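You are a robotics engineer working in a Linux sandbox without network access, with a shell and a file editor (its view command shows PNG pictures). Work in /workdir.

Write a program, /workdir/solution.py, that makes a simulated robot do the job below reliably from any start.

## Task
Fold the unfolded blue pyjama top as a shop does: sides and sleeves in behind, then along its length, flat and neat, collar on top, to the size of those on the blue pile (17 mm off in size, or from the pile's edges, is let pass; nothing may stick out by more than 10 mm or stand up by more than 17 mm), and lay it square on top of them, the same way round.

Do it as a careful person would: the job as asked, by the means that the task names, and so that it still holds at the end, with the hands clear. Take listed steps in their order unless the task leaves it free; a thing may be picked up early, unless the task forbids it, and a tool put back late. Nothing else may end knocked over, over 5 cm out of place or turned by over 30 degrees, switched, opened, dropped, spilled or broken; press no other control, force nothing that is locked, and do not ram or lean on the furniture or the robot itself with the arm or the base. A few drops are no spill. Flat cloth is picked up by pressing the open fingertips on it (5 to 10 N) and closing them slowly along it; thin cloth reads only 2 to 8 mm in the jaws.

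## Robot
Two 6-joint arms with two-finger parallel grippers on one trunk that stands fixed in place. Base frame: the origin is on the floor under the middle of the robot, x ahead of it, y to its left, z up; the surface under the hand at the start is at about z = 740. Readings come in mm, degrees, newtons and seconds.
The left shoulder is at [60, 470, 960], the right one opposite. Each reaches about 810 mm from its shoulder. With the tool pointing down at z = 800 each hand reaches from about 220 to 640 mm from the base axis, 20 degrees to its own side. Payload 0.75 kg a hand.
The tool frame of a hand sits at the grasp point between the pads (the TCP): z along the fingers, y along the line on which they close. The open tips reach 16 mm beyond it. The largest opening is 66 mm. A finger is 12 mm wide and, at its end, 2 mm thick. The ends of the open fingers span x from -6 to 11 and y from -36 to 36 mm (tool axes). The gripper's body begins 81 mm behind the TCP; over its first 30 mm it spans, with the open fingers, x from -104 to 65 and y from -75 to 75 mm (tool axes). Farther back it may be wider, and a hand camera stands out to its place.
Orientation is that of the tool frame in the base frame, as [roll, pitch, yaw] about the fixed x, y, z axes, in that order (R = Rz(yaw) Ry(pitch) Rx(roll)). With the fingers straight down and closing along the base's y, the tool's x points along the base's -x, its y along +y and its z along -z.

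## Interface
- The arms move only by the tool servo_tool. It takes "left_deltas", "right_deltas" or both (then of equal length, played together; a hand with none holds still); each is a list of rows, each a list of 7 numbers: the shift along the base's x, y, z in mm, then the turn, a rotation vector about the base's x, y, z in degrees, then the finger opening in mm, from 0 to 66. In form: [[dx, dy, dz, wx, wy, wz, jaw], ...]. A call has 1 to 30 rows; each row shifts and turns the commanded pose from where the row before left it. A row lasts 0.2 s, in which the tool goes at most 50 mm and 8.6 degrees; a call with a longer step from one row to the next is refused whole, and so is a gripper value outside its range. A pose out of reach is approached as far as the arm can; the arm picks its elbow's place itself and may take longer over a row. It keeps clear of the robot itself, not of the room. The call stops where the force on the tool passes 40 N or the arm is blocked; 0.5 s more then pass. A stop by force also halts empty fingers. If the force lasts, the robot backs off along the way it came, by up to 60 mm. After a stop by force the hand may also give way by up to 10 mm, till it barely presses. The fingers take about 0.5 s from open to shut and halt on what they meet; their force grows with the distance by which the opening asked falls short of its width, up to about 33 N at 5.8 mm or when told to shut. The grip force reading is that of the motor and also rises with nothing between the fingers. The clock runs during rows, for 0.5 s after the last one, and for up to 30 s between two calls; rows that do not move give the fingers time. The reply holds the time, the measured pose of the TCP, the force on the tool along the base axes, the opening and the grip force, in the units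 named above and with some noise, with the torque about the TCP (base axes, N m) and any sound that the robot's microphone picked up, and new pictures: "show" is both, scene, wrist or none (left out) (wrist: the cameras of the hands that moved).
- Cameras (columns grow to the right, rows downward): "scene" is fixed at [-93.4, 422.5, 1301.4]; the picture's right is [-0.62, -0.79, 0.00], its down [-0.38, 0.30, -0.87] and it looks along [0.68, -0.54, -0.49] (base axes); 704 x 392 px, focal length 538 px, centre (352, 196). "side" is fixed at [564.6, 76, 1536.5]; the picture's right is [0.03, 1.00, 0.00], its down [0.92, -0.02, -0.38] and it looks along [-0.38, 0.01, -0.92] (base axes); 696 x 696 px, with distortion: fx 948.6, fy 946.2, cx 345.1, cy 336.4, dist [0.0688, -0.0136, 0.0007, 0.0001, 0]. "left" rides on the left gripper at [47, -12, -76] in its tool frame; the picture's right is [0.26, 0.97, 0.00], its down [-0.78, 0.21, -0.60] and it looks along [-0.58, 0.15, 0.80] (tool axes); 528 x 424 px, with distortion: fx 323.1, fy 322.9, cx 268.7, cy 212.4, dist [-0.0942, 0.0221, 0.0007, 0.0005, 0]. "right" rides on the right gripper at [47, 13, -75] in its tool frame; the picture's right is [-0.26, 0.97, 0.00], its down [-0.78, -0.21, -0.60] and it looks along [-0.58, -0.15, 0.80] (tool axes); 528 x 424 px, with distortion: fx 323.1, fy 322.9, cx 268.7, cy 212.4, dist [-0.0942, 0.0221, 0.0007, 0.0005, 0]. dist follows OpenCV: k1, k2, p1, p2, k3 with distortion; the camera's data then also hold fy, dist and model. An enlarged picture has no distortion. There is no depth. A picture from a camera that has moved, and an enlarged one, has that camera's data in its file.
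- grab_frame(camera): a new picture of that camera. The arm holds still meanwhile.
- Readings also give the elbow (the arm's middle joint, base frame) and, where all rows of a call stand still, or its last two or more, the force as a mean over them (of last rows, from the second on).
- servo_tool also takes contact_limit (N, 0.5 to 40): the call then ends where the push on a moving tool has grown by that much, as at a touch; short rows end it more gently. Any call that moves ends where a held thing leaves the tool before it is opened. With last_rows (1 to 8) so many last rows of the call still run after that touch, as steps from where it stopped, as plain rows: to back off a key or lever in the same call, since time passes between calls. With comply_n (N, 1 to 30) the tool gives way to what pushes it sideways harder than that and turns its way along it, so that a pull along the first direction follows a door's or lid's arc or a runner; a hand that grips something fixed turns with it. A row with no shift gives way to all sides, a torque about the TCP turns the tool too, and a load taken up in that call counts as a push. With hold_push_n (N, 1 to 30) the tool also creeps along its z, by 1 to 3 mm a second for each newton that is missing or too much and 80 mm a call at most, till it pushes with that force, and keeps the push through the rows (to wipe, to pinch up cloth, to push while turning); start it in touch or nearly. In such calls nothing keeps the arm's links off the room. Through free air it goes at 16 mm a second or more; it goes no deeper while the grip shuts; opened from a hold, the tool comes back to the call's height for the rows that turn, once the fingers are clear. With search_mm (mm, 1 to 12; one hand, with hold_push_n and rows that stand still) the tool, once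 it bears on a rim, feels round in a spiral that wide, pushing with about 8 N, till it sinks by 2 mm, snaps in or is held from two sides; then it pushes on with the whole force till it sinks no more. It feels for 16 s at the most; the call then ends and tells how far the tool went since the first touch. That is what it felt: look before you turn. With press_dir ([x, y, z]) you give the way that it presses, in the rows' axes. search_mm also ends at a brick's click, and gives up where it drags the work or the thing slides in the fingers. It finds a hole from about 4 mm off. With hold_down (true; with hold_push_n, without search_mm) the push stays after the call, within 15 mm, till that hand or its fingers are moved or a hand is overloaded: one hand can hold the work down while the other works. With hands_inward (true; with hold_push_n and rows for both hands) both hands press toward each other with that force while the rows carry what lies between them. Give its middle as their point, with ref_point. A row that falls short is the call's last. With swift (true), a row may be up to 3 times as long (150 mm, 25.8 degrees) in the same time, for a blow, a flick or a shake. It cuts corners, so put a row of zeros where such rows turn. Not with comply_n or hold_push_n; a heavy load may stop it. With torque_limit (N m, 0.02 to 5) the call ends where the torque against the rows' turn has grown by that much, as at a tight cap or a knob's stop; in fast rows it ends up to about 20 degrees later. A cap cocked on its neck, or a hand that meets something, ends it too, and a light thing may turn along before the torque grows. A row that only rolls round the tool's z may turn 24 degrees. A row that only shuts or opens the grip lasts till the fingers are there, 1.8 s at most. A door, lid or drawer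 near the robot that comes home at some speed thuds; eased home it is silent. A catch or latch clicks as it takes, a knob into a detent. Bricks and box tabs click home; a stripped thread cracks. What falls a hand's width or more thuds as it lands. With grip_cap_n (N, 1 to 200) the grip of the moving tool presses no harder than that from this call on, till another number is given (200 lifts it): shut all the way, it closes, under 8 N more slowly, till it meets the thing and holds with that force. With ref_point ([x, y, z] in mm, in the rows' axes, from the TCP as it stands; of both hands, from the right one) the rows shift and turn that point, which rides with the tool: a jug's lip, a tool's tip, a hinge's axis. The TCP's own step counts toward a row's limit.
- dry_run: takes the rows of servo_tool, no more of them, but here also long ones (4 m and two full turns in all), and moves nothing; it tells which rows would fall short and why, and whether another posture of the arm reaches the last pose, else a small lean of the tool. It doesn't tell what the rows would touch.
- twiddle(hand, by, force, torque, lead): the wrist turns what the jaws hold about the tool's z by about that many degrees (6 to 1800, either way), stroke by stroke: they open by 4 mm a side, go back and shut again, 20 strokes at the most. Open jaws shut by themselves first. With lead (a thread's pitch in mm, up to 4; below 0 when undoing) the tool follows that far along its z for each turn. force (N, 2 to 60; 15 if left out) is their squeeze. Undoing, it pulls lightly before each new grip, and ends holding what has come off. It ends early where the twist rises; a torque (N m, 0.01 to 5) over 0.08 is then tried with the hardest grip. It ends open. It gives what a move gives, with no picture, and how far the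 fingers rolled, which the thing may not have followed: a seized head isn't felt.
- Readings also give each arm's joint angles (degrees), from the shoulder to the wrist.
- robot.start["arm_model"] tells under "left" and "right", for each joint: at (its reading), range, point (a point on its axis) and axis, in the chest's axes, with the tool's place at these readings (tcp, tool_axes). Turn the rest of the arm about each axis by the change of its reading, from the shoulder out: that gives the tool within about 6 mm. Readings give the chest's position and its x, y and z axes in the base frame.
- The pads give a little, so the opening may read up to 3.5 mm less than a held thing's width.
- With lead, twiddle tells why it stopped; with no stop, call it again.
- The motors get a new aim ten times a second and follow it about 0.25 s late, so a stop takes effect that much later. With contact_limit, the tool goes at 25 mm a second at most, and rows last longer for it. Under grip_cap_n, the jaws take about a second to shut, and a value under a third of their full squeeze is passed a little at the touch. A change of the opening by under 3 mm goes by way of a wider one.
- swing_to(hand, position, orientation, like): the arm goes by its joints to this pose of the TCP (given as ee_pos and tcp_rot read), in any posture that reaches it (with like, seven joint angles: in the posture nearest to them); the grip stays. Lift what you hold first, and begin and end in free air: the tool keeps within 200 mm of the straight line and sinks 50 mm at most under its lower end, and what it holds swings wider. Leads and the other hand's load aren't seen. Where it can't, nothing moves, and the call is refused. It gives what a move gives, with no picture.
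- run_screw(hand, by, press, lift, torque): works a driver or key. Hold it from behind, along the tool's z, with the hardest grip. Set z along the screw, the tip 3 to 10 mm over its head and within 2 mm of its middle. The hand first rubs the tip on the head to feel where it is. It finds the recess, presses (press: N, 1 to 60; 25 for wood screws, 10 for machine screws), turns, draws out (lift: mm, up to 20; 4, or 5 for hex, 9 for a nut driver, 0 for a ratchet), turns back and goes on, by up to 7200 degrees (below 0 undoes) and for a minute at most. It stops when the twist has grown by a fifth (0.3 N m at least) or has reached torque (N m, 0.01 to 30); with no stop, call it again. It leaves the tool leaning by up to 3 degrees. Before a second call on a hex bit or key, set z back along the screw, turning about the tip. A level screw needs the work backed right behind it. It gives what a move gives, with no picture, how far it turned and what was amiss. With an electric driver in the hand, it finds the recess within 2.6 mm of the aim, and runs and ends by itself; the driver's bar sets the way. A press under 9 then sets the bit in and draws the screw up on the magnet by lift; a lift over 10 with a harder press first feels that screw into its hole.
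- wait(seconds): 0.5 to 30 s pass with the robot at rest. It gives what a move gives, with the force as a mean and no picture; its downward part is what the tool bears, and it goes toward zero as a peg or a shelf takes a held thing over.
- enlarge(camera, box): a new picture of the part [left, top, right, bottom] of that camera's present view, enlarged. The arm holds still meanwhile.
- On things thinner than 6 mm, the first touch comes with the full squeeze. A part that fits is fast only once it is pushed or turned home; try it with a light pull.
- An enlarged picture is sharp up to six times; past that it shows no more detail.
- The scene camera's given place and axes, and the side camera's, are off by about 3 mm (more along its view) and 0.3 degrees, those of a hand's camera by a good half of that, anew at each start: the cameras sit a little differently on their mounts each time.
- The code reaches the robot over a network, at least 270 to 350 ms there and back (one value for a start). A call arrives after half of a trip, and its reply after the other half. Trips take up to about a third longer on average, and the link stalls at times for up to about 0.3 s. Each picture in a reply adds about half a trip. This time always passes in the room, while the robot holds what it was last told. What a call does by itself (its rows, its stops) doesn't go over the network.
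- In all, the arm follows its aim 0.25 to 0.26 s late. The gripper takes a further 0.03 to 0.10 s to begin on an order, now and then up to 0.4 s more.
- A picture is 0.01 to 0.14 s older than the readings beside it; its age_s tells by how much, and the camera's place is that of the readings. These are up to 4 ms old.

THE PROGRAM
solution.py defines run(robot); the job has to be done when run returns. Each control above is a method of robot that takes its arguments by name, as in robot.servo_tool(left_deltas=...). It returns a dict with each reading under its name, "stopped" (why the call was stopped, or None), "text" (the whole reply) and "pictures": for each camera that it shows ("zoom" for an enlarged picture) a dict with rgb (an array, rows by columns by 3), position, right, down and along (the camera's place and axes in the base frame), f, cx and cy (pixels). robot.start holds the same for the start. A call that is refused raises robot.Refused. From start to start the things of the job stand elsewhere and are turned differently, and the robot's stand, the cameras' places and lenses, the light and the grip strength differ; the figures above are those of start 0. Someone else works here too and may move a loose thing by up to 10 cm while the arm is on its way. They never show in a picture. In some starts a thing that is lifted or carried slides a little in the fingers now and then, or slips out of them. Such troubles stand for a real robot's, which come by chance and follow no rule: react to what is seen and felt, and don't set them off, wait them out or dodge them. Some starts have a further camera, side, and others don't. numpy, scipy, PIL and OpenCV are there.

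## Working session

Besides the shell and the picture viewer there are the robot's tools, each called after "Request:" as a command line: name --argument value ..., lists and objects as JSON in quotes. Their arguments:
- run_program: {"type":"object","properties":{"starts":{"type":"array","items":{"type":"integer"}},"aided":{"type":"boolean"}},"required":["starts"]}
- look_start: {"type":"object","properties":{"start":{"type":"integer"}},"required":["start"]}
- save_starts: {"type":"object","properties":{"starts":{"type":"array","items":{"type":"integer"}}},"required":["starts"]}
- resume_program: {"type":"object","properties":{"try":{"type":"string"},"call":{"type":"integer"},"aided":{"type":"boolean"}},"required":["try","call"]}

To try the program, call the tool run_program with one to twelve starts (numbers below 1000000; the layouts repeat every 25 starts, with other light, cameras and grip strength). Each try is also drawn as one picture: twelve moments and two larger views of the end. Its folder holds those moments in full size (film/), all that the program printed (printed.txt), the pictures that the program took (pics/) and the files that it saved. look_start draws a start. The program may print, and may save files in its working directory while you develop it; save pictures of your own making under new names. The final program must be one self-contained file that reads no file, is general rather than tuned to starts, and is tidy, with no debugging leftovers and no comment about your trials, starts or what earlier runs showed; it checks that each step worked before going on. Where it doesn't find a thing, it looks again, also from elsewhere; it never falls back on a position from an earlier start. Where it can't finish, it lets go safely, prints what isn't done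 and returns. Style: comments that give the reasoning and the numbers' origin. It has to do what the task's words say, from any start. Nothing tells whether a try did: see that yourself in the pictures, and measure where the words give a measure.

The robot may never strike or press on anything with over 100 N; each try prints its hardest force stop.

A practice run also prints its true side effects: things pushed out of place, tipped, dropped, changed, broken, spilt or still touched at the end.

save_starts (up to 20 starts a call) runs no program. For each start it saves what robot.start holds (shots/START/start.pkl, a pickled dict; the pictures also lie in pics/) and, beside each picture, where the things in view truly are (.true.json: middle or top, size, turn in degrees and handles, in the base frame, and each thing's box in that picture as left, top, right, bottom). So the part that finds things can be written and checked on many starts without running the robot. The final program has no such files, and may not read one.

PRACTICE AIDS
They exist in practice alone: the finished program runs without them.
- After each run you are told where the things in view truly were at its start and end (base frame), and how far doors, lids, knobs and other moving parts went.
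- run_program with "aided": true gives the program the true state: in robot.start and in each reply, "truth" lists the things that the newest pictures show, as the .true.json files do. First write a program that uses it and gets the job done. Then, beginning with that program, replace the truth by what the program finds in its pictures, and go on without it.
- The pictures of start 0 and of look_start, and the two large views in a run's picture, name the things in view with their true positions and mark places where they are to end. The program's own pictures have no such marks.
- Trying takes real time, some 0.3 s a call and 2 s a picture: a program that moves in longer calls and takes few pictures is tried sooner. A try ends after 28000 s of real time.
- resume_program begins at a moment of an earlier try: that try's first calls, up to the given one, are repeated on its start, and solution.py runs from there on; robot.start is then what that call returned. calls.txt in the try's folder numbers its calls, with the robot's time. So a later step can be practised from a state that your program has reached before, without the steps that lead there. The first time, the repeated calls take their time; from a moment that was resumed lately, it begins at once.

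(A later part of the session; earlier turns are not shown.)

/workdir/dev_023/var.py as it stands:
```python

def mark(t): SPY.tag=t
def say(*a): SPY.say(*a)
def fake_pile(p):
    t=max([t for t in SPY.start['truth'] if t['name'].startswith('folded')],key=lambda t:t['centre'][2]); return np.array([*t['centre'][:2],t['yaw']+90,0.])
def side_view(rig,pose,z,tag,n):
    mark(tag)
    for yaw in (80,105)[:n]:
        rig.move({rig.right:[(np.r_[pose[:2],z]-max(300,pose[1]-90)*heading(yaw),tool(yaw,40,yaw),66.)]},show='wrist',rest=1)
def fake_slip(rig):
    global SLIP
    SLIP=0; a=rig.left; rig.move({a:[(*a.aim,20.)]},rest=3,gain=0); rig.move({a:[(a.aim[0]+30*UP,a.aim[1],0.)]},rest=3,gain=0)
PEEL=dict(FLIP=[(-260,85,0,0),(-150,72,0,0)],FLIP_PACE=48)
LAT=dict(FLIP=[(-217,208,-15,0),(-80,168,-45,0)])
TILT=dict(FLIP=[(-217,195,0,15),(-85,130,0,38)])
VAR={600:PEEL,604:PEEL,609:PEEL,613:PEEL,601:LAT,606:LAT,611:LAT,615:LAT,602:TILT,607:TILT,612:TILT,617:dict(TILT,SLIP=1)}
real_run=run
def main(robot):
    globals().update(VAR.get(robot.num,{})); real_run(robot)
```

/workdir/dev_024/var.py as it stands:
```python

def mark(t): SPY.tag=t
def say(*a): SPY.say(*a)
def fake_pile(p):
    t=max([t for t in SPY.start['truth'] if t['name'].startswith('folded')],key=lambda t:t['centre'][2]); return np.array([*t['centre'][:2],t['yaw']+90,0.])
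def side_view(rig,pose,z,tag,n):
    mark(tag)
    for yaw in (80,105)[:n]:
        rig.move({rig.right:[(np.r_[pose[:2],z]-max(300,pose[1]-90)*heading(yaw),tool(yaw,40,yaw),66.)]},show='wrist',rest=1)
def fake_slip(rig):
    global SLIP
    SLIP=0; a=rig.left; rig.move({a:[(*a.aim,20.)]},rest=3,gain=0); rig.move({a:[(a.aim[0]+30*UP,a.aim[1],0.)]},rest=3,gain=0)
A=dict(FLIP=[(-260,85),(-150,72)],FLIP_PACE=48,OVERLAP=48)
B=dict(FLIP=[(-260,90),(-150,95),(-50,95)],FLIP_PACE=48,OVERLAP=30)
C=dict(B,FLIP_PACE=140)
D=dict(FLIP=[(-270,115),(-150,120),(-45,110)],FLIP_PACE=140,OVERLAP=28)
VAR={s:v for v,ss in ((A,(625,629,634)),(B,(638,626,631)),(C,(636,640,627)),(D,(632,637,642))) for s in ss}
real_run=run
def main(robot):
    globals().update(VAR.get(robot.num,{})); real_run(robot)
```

View /workdir/pics/a.png

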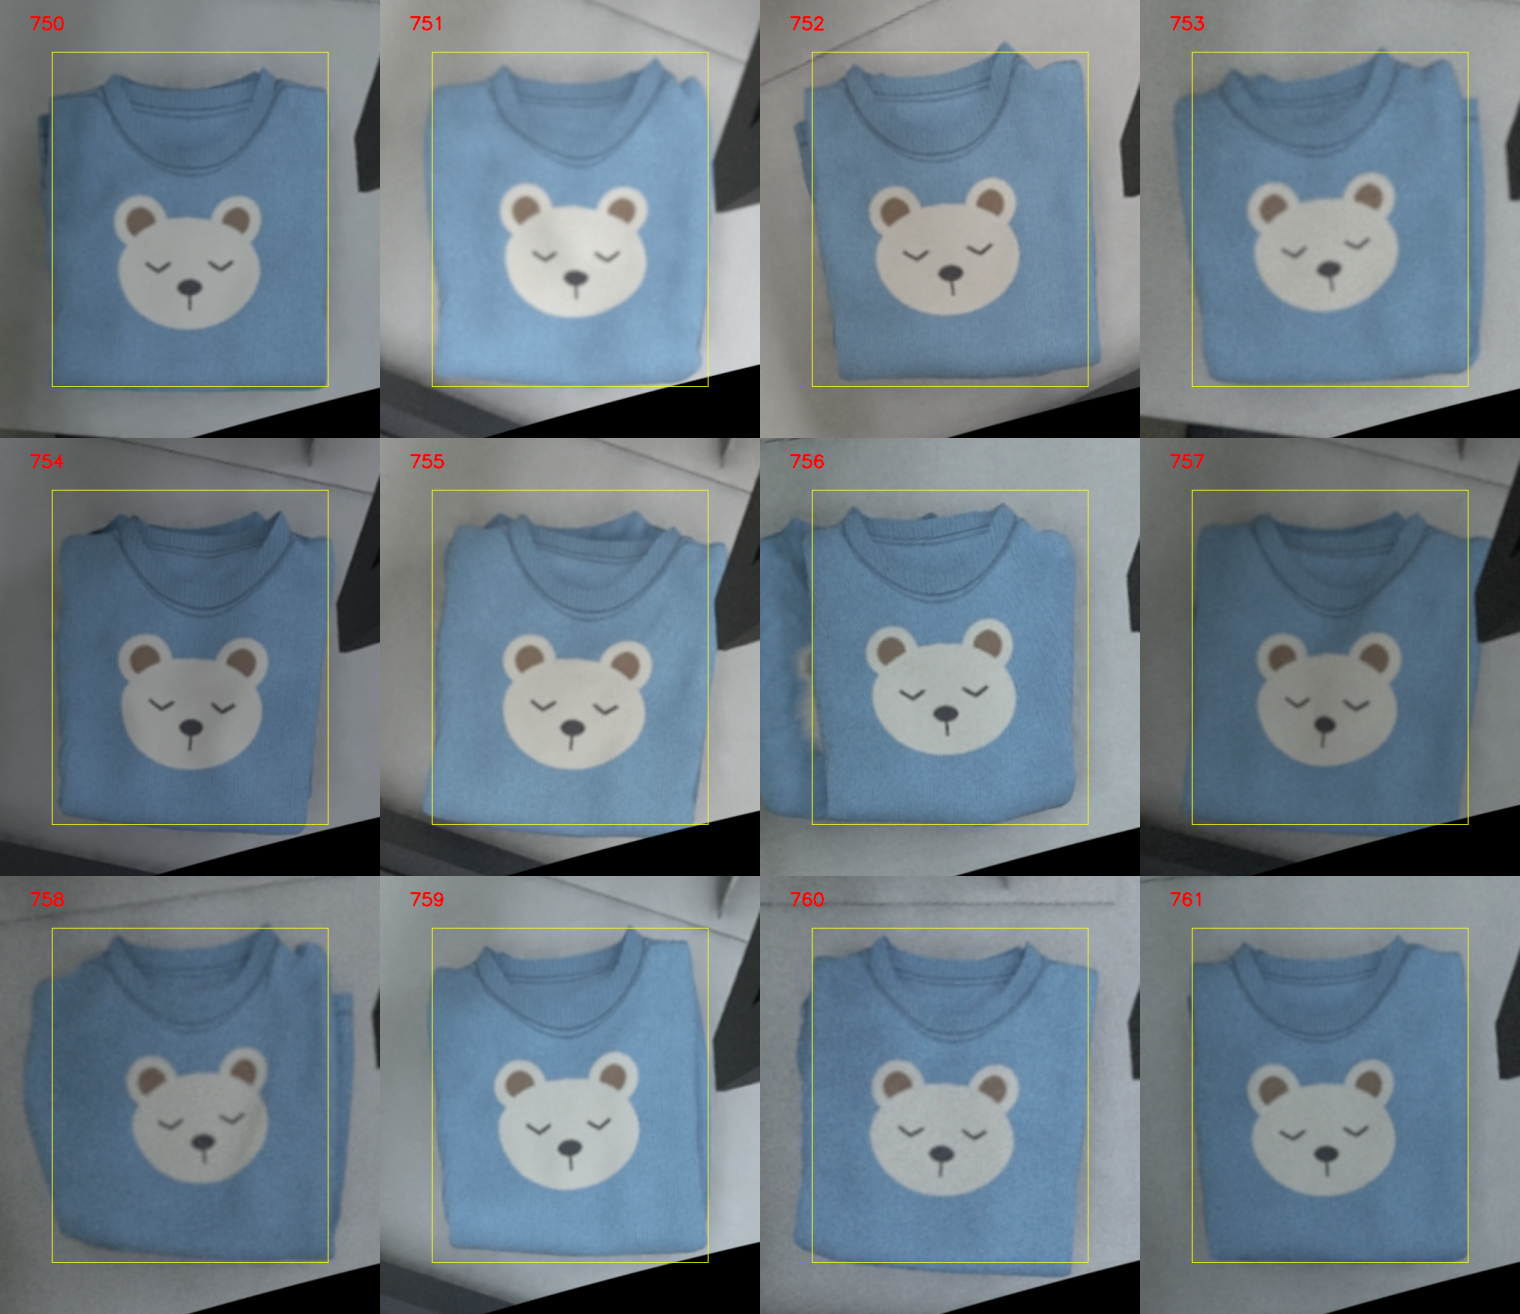

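```bash
cd /workdir && wc -l dev/*.py && cat dev/p5_task.py
```

```text
    53 dev/dbg.py
    21 dev/e1.py
    16 dev/e2.py
    73 dev/e3.py
   127 dev/e4.py
   153 dev/e5.py
   170 dev/e6.py
   161 dev/e7.py
   179 dev/e8.py
   203 dev/e9.py
    23 dev/kin.py
    50 dev/lib0.py
   161 dev/p1_arm.py
   224 dev/p2_vision.py
   127 dev/p3_shapes.py
    83 dev/p4_motion.py
   618 dev/p5_task.py
    20 dev/t1.py
    15 dev/t2.py
    61 dev/var.py
  2538 total


# ---------------------------------------------------------------- hands on cloth

HOLDING = 1.2       # mm in the jaws: empty ones read under 1, a pinched sleeve 2 to 3, the folded top 7 to 12


class Pinch:
    """A grip on an edge: the inner finger holds the cloth down at a spot while the outer one scoops the edge up."""

    def __init__(self, spot, outward, axes, width, more_lean=0.0):
        self.spot, self.outward, self.axes, self.width, self.more_lean = spot, outward, axes, width, more_lean

    def at(self, shut=0.0, height=0.0):
        """The hand's (tip, axes, jaw), this share of the way shut, with the lower fingertip this high over the spot."""
        axes = turn(shut * self.more_lean * np.cross(UP, self.outward)) @ self.axes
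        jaw, across = self.width * (1 - shut), axes[:, 1] * np.sign(axes[:, 1] @ self.outward)
        return self.spot + (jaw / 2 + 1) * across * [1, 1, -1] + height * UP, axes, jaw


def hover(rig, pinches, heights):
    """Come over the spots by stages, each of which takes out more of the arms' error; gives the hands' views."""
    mark("hover")   #dev
    for height in heights:
        views = rig.move({arm: [pinch.at(0, height)] for arm, pinch in pinches.items()},
                         show="wrist" if height == heights[-1] else "none", rest=1, gain=0.8)
    return views


def close_on(rig, pinches, force, steps):
    """Press the open fingertips down and shut them slowly, the hands moving so that the inner finger stays put."""
    mark("down")   #dev
    rig.move({arm: [pinch.at(0, 6)] for arm, pinch in pinches.items()}, pace=15, rest=1, gain=0)
    mark("press")   #dev
    # The push must be complete before the fingers shut, as the tool then sinks no farther: that takes 2 s.
    misses = {arm: (arm.pose()[0] - pinch.at()[0]) * [0.8, 0.8, 0] for arm, pinch in pinches.items()}
    rig.press({arm: [(pinch.at()[0] + misses[arm], pinch.axes, pinch.width)] + [pinch.at()] * 10
               for arm, pinch in pinches.items()}, force)
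    mark("close")   #dev
    rig.press({arm: [pinch.at(shut) for shut in np.linspace(0, 1, steps + 1)] for arm, pinch in pinches.items()}, force)
    late = [arm for arm in pinches if arm.gap > 15]     # a gripper is slow to begin now and then
    if late:
        rig.press({arm: [pinches[arm].at(1)] * 5 for arm in late}, force)


def grip(rig, pinches, force, least_gap, steps=4):
    """Pinch from hovering. Gives the pinches that caught less than least_gap; those hands have let go and risen."""
    try:
        close_on(rig, pinches, force, steps)
        failed = {arm: pinch for arm, pinch in pinches.items() if not least_gap <= arm.gap <= 18.0}
    except Stopped:
        failed = dict(pinches)
    if failed:      # the outer finger goes back the way it came, so that the edge falls flat
        mark("letgo")   #dev
        rig.move({arm: [pinch.at(0.5, 10), pinch.at(0, 10)] for arm, pinch in failed.items()}, pace=15, rest=1, gain=0)
        rig.move({arm: [pinch.at(0, 55)] for arm, pinch in failed.items()}, rest=1)
    return failed


def clear_hands(rig):
    """Lower whatever is held till it lies, open, and lift the hands off it."""
    mark("clear")   #dev
    low = rig.eyes.table + PILE_HEIGHT + 15     # clear of the pile, and too low for anything to fall
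    for arm in rig.arms:
        arm.aim = arm.pose()
    holding = [arm for arm in rig.arms if arm.jaw == 0 and arm.gap >= HOLDING]
    if holding:
        rig.move({arm: [(np.minimum(arm.aim[0], [np.inf, np.inf, low]), arm.aim[1], 0.0)] for arm in holding}, pace=25, gain=0)
    rig.move({arm: [(*arm.aim, 40.0)] for arm in rig.arms}, rest=3, gain=0)
    rig.move({arm: [(np.maximum(arm.aim[0], [-np.inf, -np.inf, low + 100]), arm.aim[1], 40.0)] for arm in rig.arms}, pace=25)


def slide(rig, pose, goal, spot, outline=None, spread=2.0, lean=0.0):
    """Slide cloth over the table from one pose to another, under the shut fingertips of both hands.

    The fingertips press on the spot (u, v) of the cloth's own frame and on its mirror image, and part
    by a little so that the cloth between them stays smooth; near together, the wrists must lean apart.
    With an outline, the hands look first; if the cloth is no longer there, they leave it alone and give False.
    """
    pose = np.array(pose[:3])
    shift = np.r_[goal[:2] - pose[:2], wrap(goal[2] - pose[2])]

    def tip(arm, share, height=0.0):
        return place_points([spot[0], arm.side * (spot[1] + spread * share), rig.eyes.table + height], pose + shift * share)

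    # Far out, the wrists lean straight back: leaning sideways, they would near what stands beside the top.
    axes = {arm: arm.within_reach(tip(arm, 1), arm.within_reach(tip(arm, 0), tool(0, lean, -arm.side * 90), 0.0), 0.0)
            for arm in rig.arms}
    mark("reach")   #dev
    views = rig.move({arm: [(tip(arm, 0, 70), axes[arm], 0.0)] for arm in rig.arms}, rest=1, gain=0.8,
                     show="none" if outline is None else "both")
    if outline is not None: say("  misplaced", misplaced(rig.eyes, views, outline))   #dev
    if outline is not None and misplaced(rig.eyes, views, outline) > MOVED:
        return False
    rig.move({arm: [(tip(arm, 0, 10), axes[arm], 0.0)] for arm in rig.arms}, pace=30, rest=1)
    count = min(int(max(np.linalg.norm(tip(arm, 1) - tip(arm, 0)) for arm in rig.arms) / 14) + 2, 24)
    mark("slide")   #dev
    # Six rows at rest let the push grow; 4 N is enough to take both layers along.
    rig.press({arm: [(tip(arm, share), axes[arm], 0.0) for share in np.r_[np.zeros(6), np.linspace(0, 1, count + 1)]]
               for arm in rig.arms}, 4.0)
    rig.move({arm: [(arm.aim[0] + 60 * UP, axes[arm], 0.0)] for arm in rig.arms}, rest=1)
    return True


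# ---------------------------------------------------------------- looking round

def lookout(arm, x=330.0, y=190.0, z=1020.0):
    """A pose from which the hand's camera sees the middle of the table, with the hand well clear of it."""
    return np.array([x, arm.side * y, z]), tool(-arm.side * 35, 10, -arm.side * 90), WIDE_OPEN


def survey(rig, *place):
    return rig.move({arm: [lookout(arm, *place)] for arm in rig.arms}, show="both", rest=1) + rig.grab("side")


def calibrate(rig):
    """Find the top, and with it the errors of arms and cameras: all views must show it in the same place."""
    mark("calibrate")   #dev
    eyes, views = rig.eyes, rig.eyes.views(rig.robot.start)
    unknown = eyes.errors.copy(), eyes.certainty.copy()
    for aside in (-25.0, -110.0, 60.0):     # the middle of the table first, then either side of it
        # Poses that differ in height and turn tell the joints' errors apart.
        for x, y, z, yaw, lean in ((270, 140, 1150, 15, 0), (330, 160, 860, 50, 0), (430, 160, 900, 20, -15)):
            views += rig.move({arm: [(np.array([x, arm.side * y + aside, z]), tool(-arm.side * yaw, lean), WIDE_OPEN)]
                               for arm in rig.arms}, show="wrist", rest=1)
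        guess = search(eyes, views, top_outline(np.zeros(5)))
        top, matched = eyes.fit(views, top_outline, [*guess, 0, 0], [50, 50, 10, 0.4, 0.4],
                                gates=(60, 60, 45, 30, 20, 12, 8, 5, 4, 3, 3), calibrate=True)
        top[2], outline = wrap(top[2]), top_outline(top)
        say("top", top, coverage(outline, matched), max(misplaced(eyes, [view], outline) for view in views), eyes.table, eyes.cameras)   #dev
        if coverage(outline, matched) > 0.7 and max(misplaced(eyes, [view], outline) for view in views) < MOVED:
            for arm in rig.arms:
                arm.aim = arm.pose()
            return top
        eyes.errors, eyes.certainty = unknown[0].copy(), unknown[1].copy()
        views = rig.grab("scene", "side")
    raise Trouble("no unfolded blue top was found")


def locate(rig, outline, guess, spread, ignore, what, views=None):
    """Fit an outline near a guess. Where it isn't there, search the table for it, then look again from higher up."""
    for place in ((), (270.0, 150.0, 1140.0)):
        views = views or survey(rig, *place)
        for searching in (False, True):
            start = np.array(guess, float)
            if searching:
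                start[:3] = search(rig.eyes, views, outline(np.r_[0, 0, 0, start[3:]]), ignore,
                                   start[2] + np.arange(-45, 46, 5))
            numbers, matched = rig.eyes.fit(views, outline, start, spread, gates=(40, 28, 18, 12, 8, 5, 4))
            say(what.split()[-1] + "?", numbers, round(coverage(outline(numbers), matched), 2), round(misplaced(rig.eyes, views, outline(numbers)), 2))   #dev
            if coverage(outline(numbers), matched) > 0.55 and misplaced(rig.eyes, views, outline(numbers)) < MOVED:
                return numbers, views
        views = None
    raise Trouble(what + " is not to be seen lying flat")


def look_down_on(rig, arm, pose):
    """From 380 mm up, leaned so that the camera looks straight down past the fingers."""
    yaw = np.clip(pose[2], -40.0, 40.0)
    return rig.move({arm: [(place_points([-10, -20 * arm.side, 1120], [*pose[:2], yaw]), tool(yaw, -17, yaw), WIDE_OPEN)]},
                    show="wrist", rest=1)


def find_pile(rig, ignore, guess=None):
    """The pile's pose. It is sought at the guess, then at either side of the table; ignore is the loose top's outline."""
    places = [] if guess is None else [guess]
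    places += [np.array([x, side * y, 0.0]) for side in (1, -1) for x, y in ((350.0, 400.0), (420.0, 300.0))]
    closer_looks = 2
    while places:
        place = places.pop(0)
        arm = rig.left if place[1] > 0 else rig.right
        views = look_down_on(rig, arm, place)
        rough, fits = search(rig.eyes, views, pile_outline(np.zeros(4)), ignore), []
        for about in (0, 180):      # only the collar's outline tells which way round it lies
            pile, matched = rig.eyes.fit(views, pile_outline, [*(rough + [0, 0, about]), 0], [20, 20, 8, 3],
                                         gates=(25, 15, 10, 6, 4, 3, 2.5))
            pile[2] = wrap(pile[2])
            fits.append((coverage(pile_outline(pile), matched), pile))
        (other, _), (share, pile) = sorted(fits, key=lambda fit: fit[0])
        say("pile", pile, [f[0] for f in fits])   #dev
        if share > 0.72 and share - other > 0.04:       # the collar's tips are about a tenth of the outline
            return pile
        if share > 0.35 and closer_looks:
            places.insert(0, pile)
            closer_looks -= 1
    raise Trouble("the blue pile was not found")


# ---------------------------------------------------------------- laying the top out

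HEM_X = 702.0       # with the hem here, the shoulders can be lifted and drawn back without nearing the robot's stand
SLEEVE_TIP = (-337.0, 260.0)        # the cuff's outer corner in HALF_TOP


def working_place(top, pile):
    """Where the top is folded: straight ahead, 25 to 50 mm toward the free side, its sleeve 43 mm clear of the pile."""
    side, slope = np.sign(pile[1]), np.radians(pile[2])
    pile_edge = abs(pile[1]) - FOLDED[1] / 2 / np.cos(slope) + side * np.tan(slope) * (HEM_X + SLEEVE_TIP[0] - pile[0])
    aside = min(np.clip(side * place_points([-175, 0], top)[1], -50, -25), pile_edge - SLEEVE_TIP[1] - 43)
    return np.array([max(HEM_X, top[0] + 5), side * aside, top[2] - np.clip(top[2], -30, 30), *top[3:]])


def find_top(rig, guess, pile):
    mark("survey0")   #dev
    return locate(rig, top_outline, guess, [15, 15, 4, 0.01, 0.01], pile_outline(pile), "the unfolded top")


def square_up(rig, top, pile):
    """Bring the flat top to its working place. Gives its pose there.

    Cloth that is pushed rucks up ahead of the finger, so the top is only ever drawn: forward by its
    middle, which turns and shifts it, and then 8 mm more from near the hem, which smooths it. One
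    that lies too far out for that is first drawn back by its shoulders.
    """
    for _ in range(4):
        if top[0] + 115 * abs(np.sin(np.radians(top[2]))) > HEM_X + 20:
            goal = top - [top[0] - HEM_X + 50, 0, top[2] / 2, 0, 0]
            slide(rig, top, goal, (-370, 115), top_outline(top))
            top = find_top(rig, goal, pile)[0]
        goal = working_place(top, pile)
        slid = slide(rig, top, goal, (-175, 115), top_outline(top))
        top, views = find_top(rig, goal, pile)
        if not slid:
            continue
        lower_sides = np.isin(np.arange(21), (0, 19, 20))       # the hem and the seams that rise from it
        hem_end = rig.eyes.fit(views, top_outline, top, [10, 10, 3, 0.01, 0.01], use=lower_sides)[0]
        say("  hem end", hem_end - top)   #dev
        goal[0] = max(goal[0], top[0]) + 8
        SPY.goal = goal   #dev
        slide(rig, hem_end, goal, (-80, 138), top_outline(top))
        top = find_top(rig, goal, pile)[0]
        say("squared", top, goal)   #dev
        if top[0] > HEM_X - 10 and abs(place_points([-175, 0], top)[1] - goal[1]) < 20 and abs(top[2]) < 5:
            return top
    raise Trouble("the top could not be laid straight")


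# ---------------------------------------------------------------- folding the sides in

SLEEVE_BITE = 26.0      # deep enough for the outer finger to scoop up both layers of the cuff
FOLD_V = 90.0           # the fold line: half the pile's width, less what the roll bulges beyond it
FOLD_DU = -26.0         # the cuff is laid this much nearer the collar, which draws the side in down to the hem


def sleeve_pinch(rig, arm, top, tip):
    return Pinch(place_points([tip[0], arm.side * (tip[1] - SLEEVE_BITE), rig.eyes.table], top),
                 heading(top[2] + arm.side * 90), tool(top[2]), SLEEVE_BITE + 14)


def aim_at_sleeves(rig, top):
    """Hover over both cuffs. Gives the pinches, or None if the top has gone from under the hands."""
    views = hover(rig, {arm: sleeve_pinch(rig, arm, top, SLEEVE_TIP) for arm in rig.arms}, (90, 40))
    if misplaced(rig.eyes, views, top_outline(top)) > MOVED:
        return None
    pinches, sides = {}, np.arange(21)
    for arm in rig.arms:    # seen from so near, the sleeve's place is free of what is left of the arm's errors
        sleeve = sides < 6 if arm.side > 0 else (sides >= 14) & (sides < 20)
        near = rig.eyes.fit([view for view in views if view.arm is arm], top_outline, top, [4, 4, 1, 0.01, 0.01],
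                            gates=(15, 10, 6, 4), use=sleeve)[0]
        pinches[arm] = sleeve_pinch(rig, arm, near, SLEEVE_TIP)
    return pinches


def fold_side(rig, arm, top, tip):
    """Take the cuff over the fold line on a flat arc, so that it never lifts the body, and lay it down."""
< truncated lines 288-377 >
...ers. Gives where on the strip each hand holds, or None if the strip has gone from under them."""
    holds, empty = {}, rig.arms
    for deeper, least_gap in ((0, 2.0), (6, 2.0), (12, HOLDING)):       # at the last try a thin hold will do
        pinches = {}
        for arm in empty:
            half = strip[5 if arm.side > 0 else 8]
            holds[arm] = np.array([shoulder_line(half) + SHOULDER_BITE + deeper, arm.side * (half - 15), rig.eyes.table])
            axes = turn(-arm.side * 15 * UP) @ shoulder_axes(arm, strip[2], 6, 0)       # square to the shoulder's slope
            pinches[arm] = Pinch(place_points(holds[arm], strip), heading(strip[2] + 180), axes, SHOULDER_BITE + deeper + 16)
        views = hover(rig, pinches, (45,) if deeper else (100, 45))
        if not deeper and misplaced(rig.eyes, views, strip_outline(strip)) > MOVED:
            return None
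        empty = grip(rig, pinches, 7.0, least_gap)
        if not empty:
            return holds
    raise Trouble("a shoulder could not be picked up")


def find_hem(rig, views, strip):
    """The pose of the hem's end of a strip that has been drawn toward the robot."""
    us = np.arange(-290.0, 20.0, 3.0)
    plan = rig.eyes.plan(views, place_points([[(u, v, rig.eyes.table + FLAT_HEIGHT) for u in us] for v in (-30, 0, 30)], strip))
    end = us[np.cumsum(plan.sum(axis=0)).argmax()]      # most cloth before it and most table after it
    guess = [*place_points([end, 0.3 * (strip[3] - strip[6])], strip), strip[2], *(strip[3:5] + strip[6:8]) / 2]
    hem = rig.eyes.fit(views, lower_outline, guess, [6, 8, 2.0, 3, 3], gates=(25, 20, 12, 8, 5, 4), use=np.arange(6) != 2)[0]
    say("hem", hem, np.array(guess), end)   #dev
    return hem


def turn_over(rig, strip, holds, side):
    """Lift the held shoulders, draw the hem within reach, and lay the upper half over the lower. Gives the hem's pose."""
    arms, (start, middle, _) = rig.arms, np.mean(list(holds.values()), axis=0)
    span = holds[rig.left][1] - middle

    def at(arm, pose, along, height, pitch, twist, across=0.0, jaw=0.0):
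        tip = place_points([along, arm.side * span + across, rig.eyes.table + height], pose)
        return tip, arm.within_reach(tip, shoulder_axes(arm, pose[2], pitch, twist), pose[2] - arm.side * 90), jaw

    mark("raise")   #dev
    # Back and 160 mm up brings the hem some 200 mm nearer, and leaves the sleeves lying on the slope.
    views = rig.move({arm: [(place_points(holds[arm], strip) + 35 * UP, arm.aim[1], 0.0),
                            at(arm, strip, start - 43, 120, 12, 25, middle),
                            at(arm, strip, DRAWN_X - strip[0], 160, 12, 25, middle)]
                      for arm in arms}, pace=35, show="both", rest=1) + rig.grab("side")
    if SLIP: fake_slip(rig)   #dev
    if min(arm.gap for arm in arms) < HOLDING:
        raise Stopped("a shoulder has slipped")
    hem = find_hem(rig, views, strip)
    lay, end = np.r_[place_points([0, LAY_SHIFT * side], hem), hem[2]], HALF_TOP[:, 0].min() - start + OVERLAP
    mark("flip")   #dev
    # Done briskly, the turn is over before the lower half begins to slide.
    rig.move({arm: [at(arm, lay, *point, pitch, twist) for point, pitch, twist in zip(TURN_WAY, (8, 4, 2), (8, -8, -20))]
              + [at(arm, lay, end - 3, LAY_HEIGHT + 20, 0, -25)] for arm in arms}, pace=140, gain=0.7)
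    mark("lay")   #dev
    rig.move({arm: [at(arm, lay, end, LAY_HEIGHT, 0, -25)] for arm in arms}, pace=15, rest=1, gain=0)
    mark("open2")   #dev
    # The hands go on by half the opening; then the open fingers sweep the pinched edge forward till it falls flat.
    rig.move({arm: [at(arm, lay, end + 14, LAY_HEIGHT, 3, -25, arm.side * 6.3, 30.0)] for arm in arms}, pace=6, rest=1, gain=0)
    mark("sweep")   #dev
    rig.move({arm: [at(arm, lay, end + 14 + 42 * share, LAY_HEIGHT - 3, 3 + 10 * share, -25, arm.side * 6.3, 30.0)
                    for share in (0.2, 1.0)] for arm in arms}, pace=10, gain=0)
    mark("up2")   #dev
    # The hands come back before they turn, so that they swing clear of what stands beside the top.
    rig.move({arm: [(arm.aim[0] + step, arm.aim[1], 30.0) for step in ([0, 0, 70], [-170, arm.side * 25, 130])]
              for arm in arms}, pace=30)
    return hem


def find_packet(rig, guess, pile):
    packet, views = locate(rig, packet_outline, [*guess[:3], *FOLDED], [25, 10, 4, 20, 15], pile_outline(pile), "the folded top")
    say("packet", packet)   #dev
    return packet, views


def straighten(rig, hem, pile):
    """Look at the folded top. If it is short or askew, slide the shoulders, where they lie on the table beyond the hem."""
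    mark("survey2")   #dev
    packet, views = find_packet(rig, [*place_points([-80, 0], hem), hem[2]], pile)
    collar = rig.eyes.fit(views, collar_outline, [*place_points([packet[3] / 2 - 17, 0], packet), packet[2], FOLD_V],
                          [15, 15, 6, 5], gates=(25, 15, 10, 7, 5, 4), use=np.arange(11) != 5)[0]
    line = LAY_SHIFT * np.sign(pile[1]) / 2
    beyond, aside = own_points(collar, hem) - [0, line]
    say("collar", np.array([beyond, aside, collar[2] - hem[2], collar[3]]))   #dev
    short = FOLDED[0] - packet[3]
    if (abs(aside) < 12 and short < 10) or abs(aside) > 35:     # beyond 35 mm, it is the fit that is off
        return packet
    goal = np.r_[place_points([beyond + np.clip(short, 3, 18), line], hem), collar[2] - np.degrees(aside / FOLDED[0])]
    slide(rig, collar, goal, (-10, 68), spread=4.0, lean=17)
    mark("survey2")   #dev
    return find_packet(rig, packet, pile)[0]


def fold_lengthwise(rig, strip, pile):
    """Fold the strip so that the front of its upper half comes on top. Gives the folded top's pose and size."""
    home = strip.copy()
    for _ in range(3):
        holds = take_shoulders(rig, strip)
        try:
            if holds:
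                hem = turn_over(rig, strip, holds, np.sign(pile[1]))
                return straighten(rig, hem, pile)
        except Stopped:
            pass
        # The strip has been moved, or has slipped: drawn by its hem, it lies flat again.
        clear_hands(rig)
        hem = find_hem(rig, survey(rig), strip) if holds else find_strip(rig, strip, pile)
        slide(rig, hem, home, (-60 if hem[0] < home[0] else -330, 62), lean=17)
        strip = find_strip(rig, home, pile)
    raise Trouble("the shoulders could not be laid over")


# ---------------------------------------------------------------- onto the pile

CARRY_U = -4.0          # the top hangs straight from here, its collar's end being the lighter one
CARRY_BITE = 41.0       # deep enough for the outer finger to get under the lower half as well
CARRY_BACK = 3.0        # drawn over the pile, the top comes to lie this much toward its collar
# The hand's way, from where the held spot is to lie on the pile, and its height: high enough to lift the
# trailing side off the table, so that it does not push the pile, then down till the top lies stretched.
CARRY_WAY = [(-133, 125), (-73, 145), (-23, 125), (0, 97), (14, 57)]
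WRIST_ROOM = 650.0      # to the side of the robot's middle; the wall stands at 700
PATS = [(-20, 68, 30), (-20, 68, 66), (50, 68, 30), (55, -68, 30), (-15, -68, 50), (-80, -68, 25), (-80, 68, 25)]


def carry_pose(rig, arm, pose, across, height, along=0.0, lean=22.0):
    """The carrying hand over a top with this pose; across counts toward the side that it holds."""
    return (place_points([CARRY_U + along, arm.side * across, rig.eyes.table + height], pose),
            tool(pose[2], lean, pose[2] - arm.side * 90), 0.0)


def put_down(rig, arm, pose):
    """Lower the held side to this pose, open so that only the outer finger moves, and draw that out from under it."""
    rig.move({arm: [pose]}, pace=25, rest=1, gain=0)
    tip, axes = arm.aim
    outward = heading(angle_of(-pose[1][:, 2]))
    steeper = turn(10 * np.cross(outward, UP)) @ axes
    mark("open3")   #dev
    # The outer finger of the leaning hand sinks as it opens; 5 mm up keeps it off the pile.
    rig.move({arm: [(tip + 18 * outward + 5 * UP, axes, 50.0)]}, pace=10, rest=2, gain=0)
    rig.move({arm: [(tip + 38 * outward + 25 * UP, steeper, 50.0), (tip + 45 * outward + 80 * UP, steeper, 50.0)]}, pace=15)


def take_packet(rig, arm, packet, bite):
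    """Pinch the folded top's side through both halves and lift that side.

    Gives how far from the top's middle line the hand holds it, or None if that failed and the hand is free.
    """
    pose = np.r_[place_points([(FOLDED[0] - packet[3]) / 2, 0], packet), packet[2]]     # the fold is what gets lined up
    across = packet[4] / 2 - bite
    # Leaning in, and more so as it shuts, the outer finger slides under the lower half like a spatula.
    spot, axes, _ = carry_pose(rig, arm, pose, across, 0, lean=16)
    pinch = {arm: Pinch(spot, heading(pose[2] + arm.side * 90), axes, min(bite + 18.5, WIDE_OPEN), more_lean=16)}
    views = hover(rig, pinch, (110, 55))
    say("  misplaced", misplaced(rig.eyes, views, packet_outline(packet)))   #dev
    if misplaced(rig.eyes, views, packet_outline(packet)) > 2 * MOVED or grip(rig, pinch, 8.0, 5.0, steps=6):
        return None
    mark("hang")   #dev
    views = rig.move({arm: [carry_pose(rig, arm, pose, across - 4, 30, lean=30), carry_pose(rig, arm, pose, across - 26, 80)]},
                     pace=30, rest=1, show="wrist")
    # The jaws cannot tell if the lower half was missed, but then there is still cloth on the table below them.
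    us, vs = np.meshgrid(np.arange(8.0, 19.0, 2.0), np.arange(0.0, 15.0, 2.0))
    below = place_points(np.dstack([CARRY_U + us, arm.side * (across + vs), np.full_like(us, rig.eyes.table + 8)]), pose)
    say("  left below", (rig.eyes.plan(views, below) > 0.5).mean(), (rig.eyes.plan(views, below) < -0.5).mean())   #dev
    if arm.gap > 3.8 and (rig.eyes.plan(views, below) > 0.5).mean() < 0.5:
        return across - 1.5 * (arm.gap - 8.0)       # the layers are 8 mm thick; any more is cloth that was gathered
    put_down(rig, arm, carry_pose(rig, arm, pose, across + 8, 22, lean=32))
    return None


def lay_on_pile(rig, arm, pile, held):
    """Draw the held top up over the pile's side and lay it down. False if it had to be left on the table."""
    beside = carry_pose(rig, arm, pile, -165, 75, -CARRY_BACK)
    beside[0][0] = max(beside[0][0], 305)       # the fold stays clear of the table's near edge
    mark("bring")   #dev
    views = rig.move({arm: [beside]}, pace=40, gain=0.8, show="wrist")
    say("  pile misplaced", misplaced(rig.eyes, views, pile_outline(pile)))   #dev
    if misplaced(rig.eyes, views, pile_outline(pile)) > 2 * MOVED or arm.gap < 3.8:
        put_down(rig, arm, (beside[0] - 53 * UP, beside[1], 0.0))
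        return False
    # The more the hand leans as it lets go, the flatter the pinched side falls.
    room = (WRIST_ROOM - abs(pile[1]) - held - CARRY_WAY[-1][0]) / arm.HAND
    lean = float(np.clip(np.degrees(np.arcsin(np.clip(room, 0.0, 1.0))), 20, 36))
    way = [carry_pose(rig, arm, pile, held + across, height, CARRY_BACK * (share - 1), 22 + (lean - 22) * share)
           for (across, height), share in zip(CARRY_WAY, (0, 0, 0.3, 0.7, 1))]
    mark("lay3")   #dev
    rig.move({arm: way[:1]}, pace=40, gain=0.8)
    rig.move({arm: way[1:-1]}, pace=25, gain=0)
    put_down(rig, arm, way[-1])
    return True


def pat_flat(rig, arm, pile):
    """Press down the hump that the pinch leaves. The pile slides easily, so the fingers go only straight down and up."""
    for along, across, jaw in PATS:
        mark(f"t_{PATS.index((along, across, jaw))}")   #dev
        above, down = ((place_points([along, arm.side * across, rig.eyes.table + PILE_HEIGHT + height], pile),
                        tool(pile[2] + arm.side * 90), jaw) for height in (62, 9))
        rig.move({arm: [above]}, rest=1)
        try:
            rig.move({arm: [down, down, above]}, pace=15, gain=0)
        except Stopped:
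            rig.move({arm: [above]})


def stack(rig, packet, pile):
    """Take the folded top to the pile and lay it on top. Gives the hand that did it, and the pile's pose."""
    arm, other = (rig.left, rig.right) if pile[1] > 0 else (rig.right, rig.left)
    for attempt in range(4):
        rig.move({other: [lookout(other, 280, 300, 1000)]})
        mark("pile2")   #dev
        pile = find_pile(rig, packet_outline(packet), pile)
        try:
            held = take_packet(rig, arm, packet, CARRY_BITE + 2 * attempt)
            if held and lay_on_pile(rig, arm, pile, held):
                mark("pile1"); look_down_on(rig, arm, pile)   #dev
                pat_flat(rig, arm, pile)
                return arm, pile
        except Stopped:
            pass
        clear_hands(rig)
        mark("survey3")   #dev
        packet = find_packet(rig, packet, pile)[0]
    raise Trouble("the folded top could not be carried to the pile")


def inspect(rig, arm, pile):
    """Look down on the pile, with the hands clear, and measure the top that now lies on it."""
    mark("pile3")   #dev
    views = look_down_on(rig, arm, pile)
    laid, matched = rig.eyes.fit(views, lambda numbers: packet_outline(numbers, PILE_HEIGHT), [*pile[:3], *FOLDED],
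                                 [20, 20, 5, 15, 15], gates=(30, 20, 12, 8, 5))
    outline = packet_outline(laid, PILE_HEIGHT)
    say('placed', np.r_[own_points(laid, pile), laid[2] - pile[2], laid[3:]], 'cov', coverage(outline, matched), misplaced(rig.eyes, views, outline))   #dev
    side_view(rig, pile, 800, "s_pile", 1)   #dev
    if coverage(outline, matched) < 0.55 or misplaced(rig.eyes, views, outline) > MOVED:
        raise Trouble("the top does not lie neatly on the pile")
    corners = own_points(outline, pile)
    edges = np.abs(np.r_[corners.max(axis=0), -corners.min(axis=0)] - np.tile(FOLDED, 2) / 2).max()
    report = f"it measures {laid[3]:.0f} by {laid[4]:.0f} mm, its edges within {edges:.0f} mm of the pile's"
    if max(edges, *np.abs(laid[3:] - FOLDED)) > 17:     # what the task lets pass
        raise Trouble(report)
    return report


def run(robot):
    rig = Rig(robot)
    undone = ["folding the sides in", "folding along the length", "laying the top square on the pile"]
    try:
        top = calibrate(rig)
        mark("pile0")   #dev
        pile = find_pile(rig, top_outline(top))
        strip = fold_sides(rig, top, pile)
        undone.pop(0)
        packet = fold_lengthwise(rig, strip, pile)
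        undone.pop(0)
        print(f"The folded top lies on the pile: {inspect(rig, *stack(rig, packet, pile))}.")
    except (Trouble, robot.Refused) as trouble:
        say(traceback.format_exc())   #dev
        print(f"Not done: {'; '.join(undone)} ({trouble}).")
        for _ in range(2):      # after a stop the robot backs off, so a second try goes through
            try:
                clear_hands(rig)
                break
            except (Stopped, robot.Refused):
                continue
```

```bash
cd /workdir && cat dev/var.py && cat mkfinal.sh && cat mk.sh
```

```text
def mark(t): SPY.tag=t
def say(*a): SPY.say(*a)
def side_view(rig,pose,z,tag,n):
    mark(tag)
    for yaw in (80,105)[:n]:
        rig.move({rig.right:[(np.r_[pose[:2],z]-max(300,pose[1]-90)*heading(yaw),tool(yaw,40,yaw),66.)]},show='wrist',rest=1)
def fake_slip(rig):
    global SLIP
    SLIP=0; a=rig.left; rig.move({a:[(*a.aim,20.)]},rest=3,gain=0); rig.move({a:[(a.aim[0]+30*UP,a.aim[1],0.)]},rest=3,gain=0)

def after(name,action,nth=1):
    f=globals()[name]; n=[0]
    def g(rig,*a,**k):
        r=f(rig,*a,**k); n[0]+=1
        if n[0]==nth: say('INJECT after',name); action(rig,r,*a); say('INJECT done')
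        return r
    globals()[name]=g
def shove(d,spot,**kw):
    def act(rig,pose,*a):
        slide(rig,pose,np.array(pose[:3])+d,spot,**kw); survey(rig)
    return act
def shove_pile(d):
    def act(rig,pile,*a):
        arm=rig.left; R=tool(pile[2]); p=place_points([0,-135,rig.eyes.table+12],pile)
        rig.move({arm:[(p+90*UP,R,66.)]},rest=1); R=tool(pile[2]+90)
        rig.move({arm:[(p+90*UP,R,66.),(p,R,66.)]},pace=25,rest=1); rig.move({arm:[(p+heading(pile[2]+90)*(40+d),R,66.)]},pace=8,rest=1)
        rig.move({arm:[(p+heading(pile[2]+90)*(20+d),R,66.),(p+heading(pile[2]+90)*(20+d)+150*UP,R,66.)]},pace=25)
    return act
def drop_in(tag,share,nth=1):
    """the jaws open part-way through the nth move with this tag"""
    real=Rig.move; n=[0]
    def move(rig,ways,pace=42.,**kw):
        if SPY.tag==tag:
            n[0]+=1
            if n[0]==nth:
                say('INJECT drop',tag); paths=rig.paths(ways,pace); k=int(len(next(iter(paths.values())))*share); arm=next(iter(ways))
                real(rig,{a:p[:k] for a,p in paths.items()},pace=pace); real(rig,{arm:[(*arm.aim,25.)]},rest=3,gain=0)
                real(rig,{a:[(*q[:2],25. if a is arm else q[2]) for q in p[k:]] for a,p in paths.items()},pace=pace)
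                return real(rig,{a:p[-1:] for a,p in paths.items()},pace=pace,**dict(kw,rest=4))
        return real(rig,ways,pace=pace,**kw)
    Rig.move=move
INJ=dict(top0=lambda:after('calibrate',shove([45,-75,-8],(-175,115))),
         top0b=lambda:after('calibrate',shove([90,-20,8],(-175,115))),
         top1=lambda:after('square_up',shove([10,-75,5],(-175,115))),
         strip=lambda:after('fold_sides',shove([10,70,4],(-200,62),lean=17)),
         stripb=lambda:after('fold_sides',shove([40,-70,-6],(-170,62),lean=17)),
         packet=lambda:after('fold_lengthwise',shove([20,-80,8],(0,62),lean=17)),
         pile=lambda:after('find_pile',shove_pile(50),2),
         sleeve=lambda:drop_in('over',.45), sleeve2=lambda:drop_in('over',.7,3),
         bring=lambda:drop_in('bring',.5))
VAR={}
DO={}
real_run=run
NOSIDE=0
def main(robot):
    globals().update(VAR.get(robot.num,{}))
    if NOSIDE: robot.start=dict(robot.start,pictures={k:v for k,v in robot.start['pictures'].items() if k!='side'})
    if robot.num in DO: INJ[DO[robot.num]]()
    real_run(robot)
DO={750:'top0',751:'top0b',752:'top1',753:'strip',754:'stripb',755:'packet',756:'pile',757:'sleeve',758:'sleeve2',759:'bring'}
#!/bin/bash
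cd /workdir; cat dev/p1_arm.py dev/p2_vision.py dev/p3_shapes.py dev/p4_motion.py dev/p5_task.py | grep -v '#dev *$' > solution.py; python3 -m py_compile solution.py
grep -nE 'mark\(|say\(|SPY|SLIP|traceback|#dev|side_view' solution.py; wc -l solution.py; awk 'length>130' solution.py | wc -l; date
#!/bin/bash
cd /workdir; cat dev/p1_arm.py dev/p2_vision.py dev/p3_shapes.py dev/p4_motion.py $(for f in "$@"; do echo dev/$f.py; done) dev/dbg.py > solution.py; python3 -m py_compile solution.py; date
```

```bash
cd /workdir && sed -n 283,382p dev/p5_task.py
```

```text
    # The hand goes on by half the opening, so that the finger on the sleeve's side does not push it back.
    rig.move({arm: [(point + 12 * onward, axes, 30.0)]}, pace=6, rest=1, gain=0)
    rig.move({arm: [(point + 14 * onward + 45 * UP, axes, 30.0), lookout(arm, y=220, z=900)]}, pace=40)


def outermost(rig, views, top, side):
    """Where the cloth about the sleeve reaches farthest out from the top's middle on this side: (u, v)."""
    us, vs = np.meshgrid(np.arange(-420.0, -220.0, 4.0), np.arange(60.0, 284.0, 4.0), indexing="ij")
    plan = rig.eyes.plan(views, place_points(np.dstack([us, side * vs, np.full_like(us, rig.eyes.table + 6)]), top))
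    reach = 58.0 + 4.0 * ((plan > 0.5) & (np.cumsum(plan < -0.5, axis=1) == 0)).sum(axis=1)
    return float(us[reach > reach.max() - 6, 0].mean()), float(reach.max())


def find_strip(rig, guess, pile, views=None):
    strip = locate(rig, strip_outline, [*guess[:3]] + [FOLD_V + 2] * 6, [10, 10, 3] + [15] * 6, pile_outline(pile),
                   "the top with its sides folded", views)[0]
    say("strip", strip)   #dev
    return strip


def fold_sides(rig, top, pile):
    """Fold both sides with their sleeves onto the back. Gives the strip that is left."""
    for _ in range(3):
        top = square_up(rig, top, pile)
        pinches = aim_at_sleeves(rig, top)
        if pinches:
            break
        clear_hands(rig)
        top = find_top(rig, top, pile)[0]
    else:
        raise Trouble("the top did not stay where it was laid")
    tips = {arm: SLEEVE_TIP for arm in sorted(rig.arms, key=lambda arm: arm.side * pile[1])}
    for attempt in range(4):
        if attempt:
            pinches = {arm: sleeve_pinch(rig, arm, top, tip) for arm, tip in tips.items()}
            hover(rig, pinches, (90, 40))
        missed = grip(rig, pinches, 6.0, HOLDING)       # the hand that waits its turn holds the top in place
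        for arm, tip in tips.items():
            if arm not in missed:
                fold_side(rig, arm, top, tip)
        mark("survey1")   #dev
        views = survey(rig)
        tips = {arm: outermost(rig, views, top, arm.side) for arm in tips}
        say("outermost", list(tips.values()))   #dev
        # A sleeve that was missed or has slipped is taken again where it now lies. A cuff that seems
        # less than 25 mm out of place is only rucked by the pinch, and is taken just a little deeper.
        tips = {arm: tip if np.linalg.norm(np.subtract(tip, SLEEVE_TIP)) > 25 else np.add(SLEEVE_TIP, [0, -2 - 2 * attempt])
                for arm, tip in tips.items() if tip[1] > FOLD_V + 45}
        if not tips:
            return find_strip(rig, top, pile, views)
    raise Trouble("a side could not be folded in")


# ---------------------------------------------------------------- folding along the length

SHOULDER_BITE = 25.0    # reaches past the shoulder's edge into the side that is folded over it
DRAWN_X = 185.0         # the shoulders are drawn back to here, 60 mm above the front edge of the robot's stand
# The shoulders' way from the hem and their height: low enough that the sleeves cannot swing out from
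# under the upper half, and high enough that it does not drag the lower half along.
TURN_WAY = [(-265, 108), (-150, 113), (-46, 104)]
OVERLAP = 33.0          # the collar's tips go this far beyond the hem, which gives the upper half the pile's length
LAY_HEIGHT = 38.0       # of the fingertips as they let go: just over both halves
LAY_SHIFT = -9.0        # away from the pile: carrying shears the upper half toward it by about as much
SLIP = 0   #dev


def shoulder_axes(arm, yaw, pitch, twist):
    """Jaws that close along the strip. The wrists lean apart, or the two hands would meet."""
    return turn(pitch * heading(yaw - 90)) @ tool(yaw + arm.side * (90 - twist), 17, yaw - arm.side * 90)


def take_shoulders(rig, strip):
    """Pinch both shoulders. Gives where on the strip each hand holds, or None if the strip has gone from under them."""
    holds, empty = {}, rig.arms
    for deeper, least_gap in ((0, 2.0), (6, 2.0), (12, HOLDING)):       # at the last try a thin hold will do
        pinches = {}
        for arm in empty:
            half = strip[5 if arm.side > 0 else 8]
            holds[arm] = np.array([shoulder_line(half) + SHOULDER_BITE + deeper, arm.side * (half - 15), rig.eyes.table])
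            axes = turn(-arm.side * 15 * UP) @ shoulder_axes(arm, strip[2], 6, 0)       # square to the shoulder's slope
            pinches[arm] = Pinch(place_points(holds[arm], strip), heading(strip[2] + 180), axes, SHOULDER_BITE + deeper + 16)
        views = hover(rig, pinches, (45,) if deeper else (100, 45))
        if not deeper and misplaced(rig.eyes, views, strip_outline(strip)) > MOVED:
            return None
        empty = grip(rig, pinches, 7.0, least_gap)
        if not empty:
            return holds
    raise Trouble("a shoulder could not be picked up")


def find_hem(rig, views, strip):
    """The pose of the hem's end of a strip that has been drawn toward the robot."""
    us = np.arange(-290.0, 20.0, 3.0)
    plan = rig.eyes.plan(views, place_points([[(u, v, rig.eyes.table + FLAT_HEIGHT) for u in us] for v in (-30, 0, 30)], strip))
    end = us[np.cumsum(plan.sum(axis=0)).argmax()]      # most cloth before it and most table after it
    guess = [*place_points([end, 0.3 * (strip[3] - strip[6])], strip), strip[2], *(strip[3:5] + strip[6:8]) / 2]
    hem = rig.eyes.fit(views, lower_outline, guess, [6, 8, 2.0, 3, 3], gates=(25, 20, 12, 8, 5, 4), use=np.arange(6) != 2)[0]
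    say("hem", hem, np.array(guess), end)   #dev
    return hem
```

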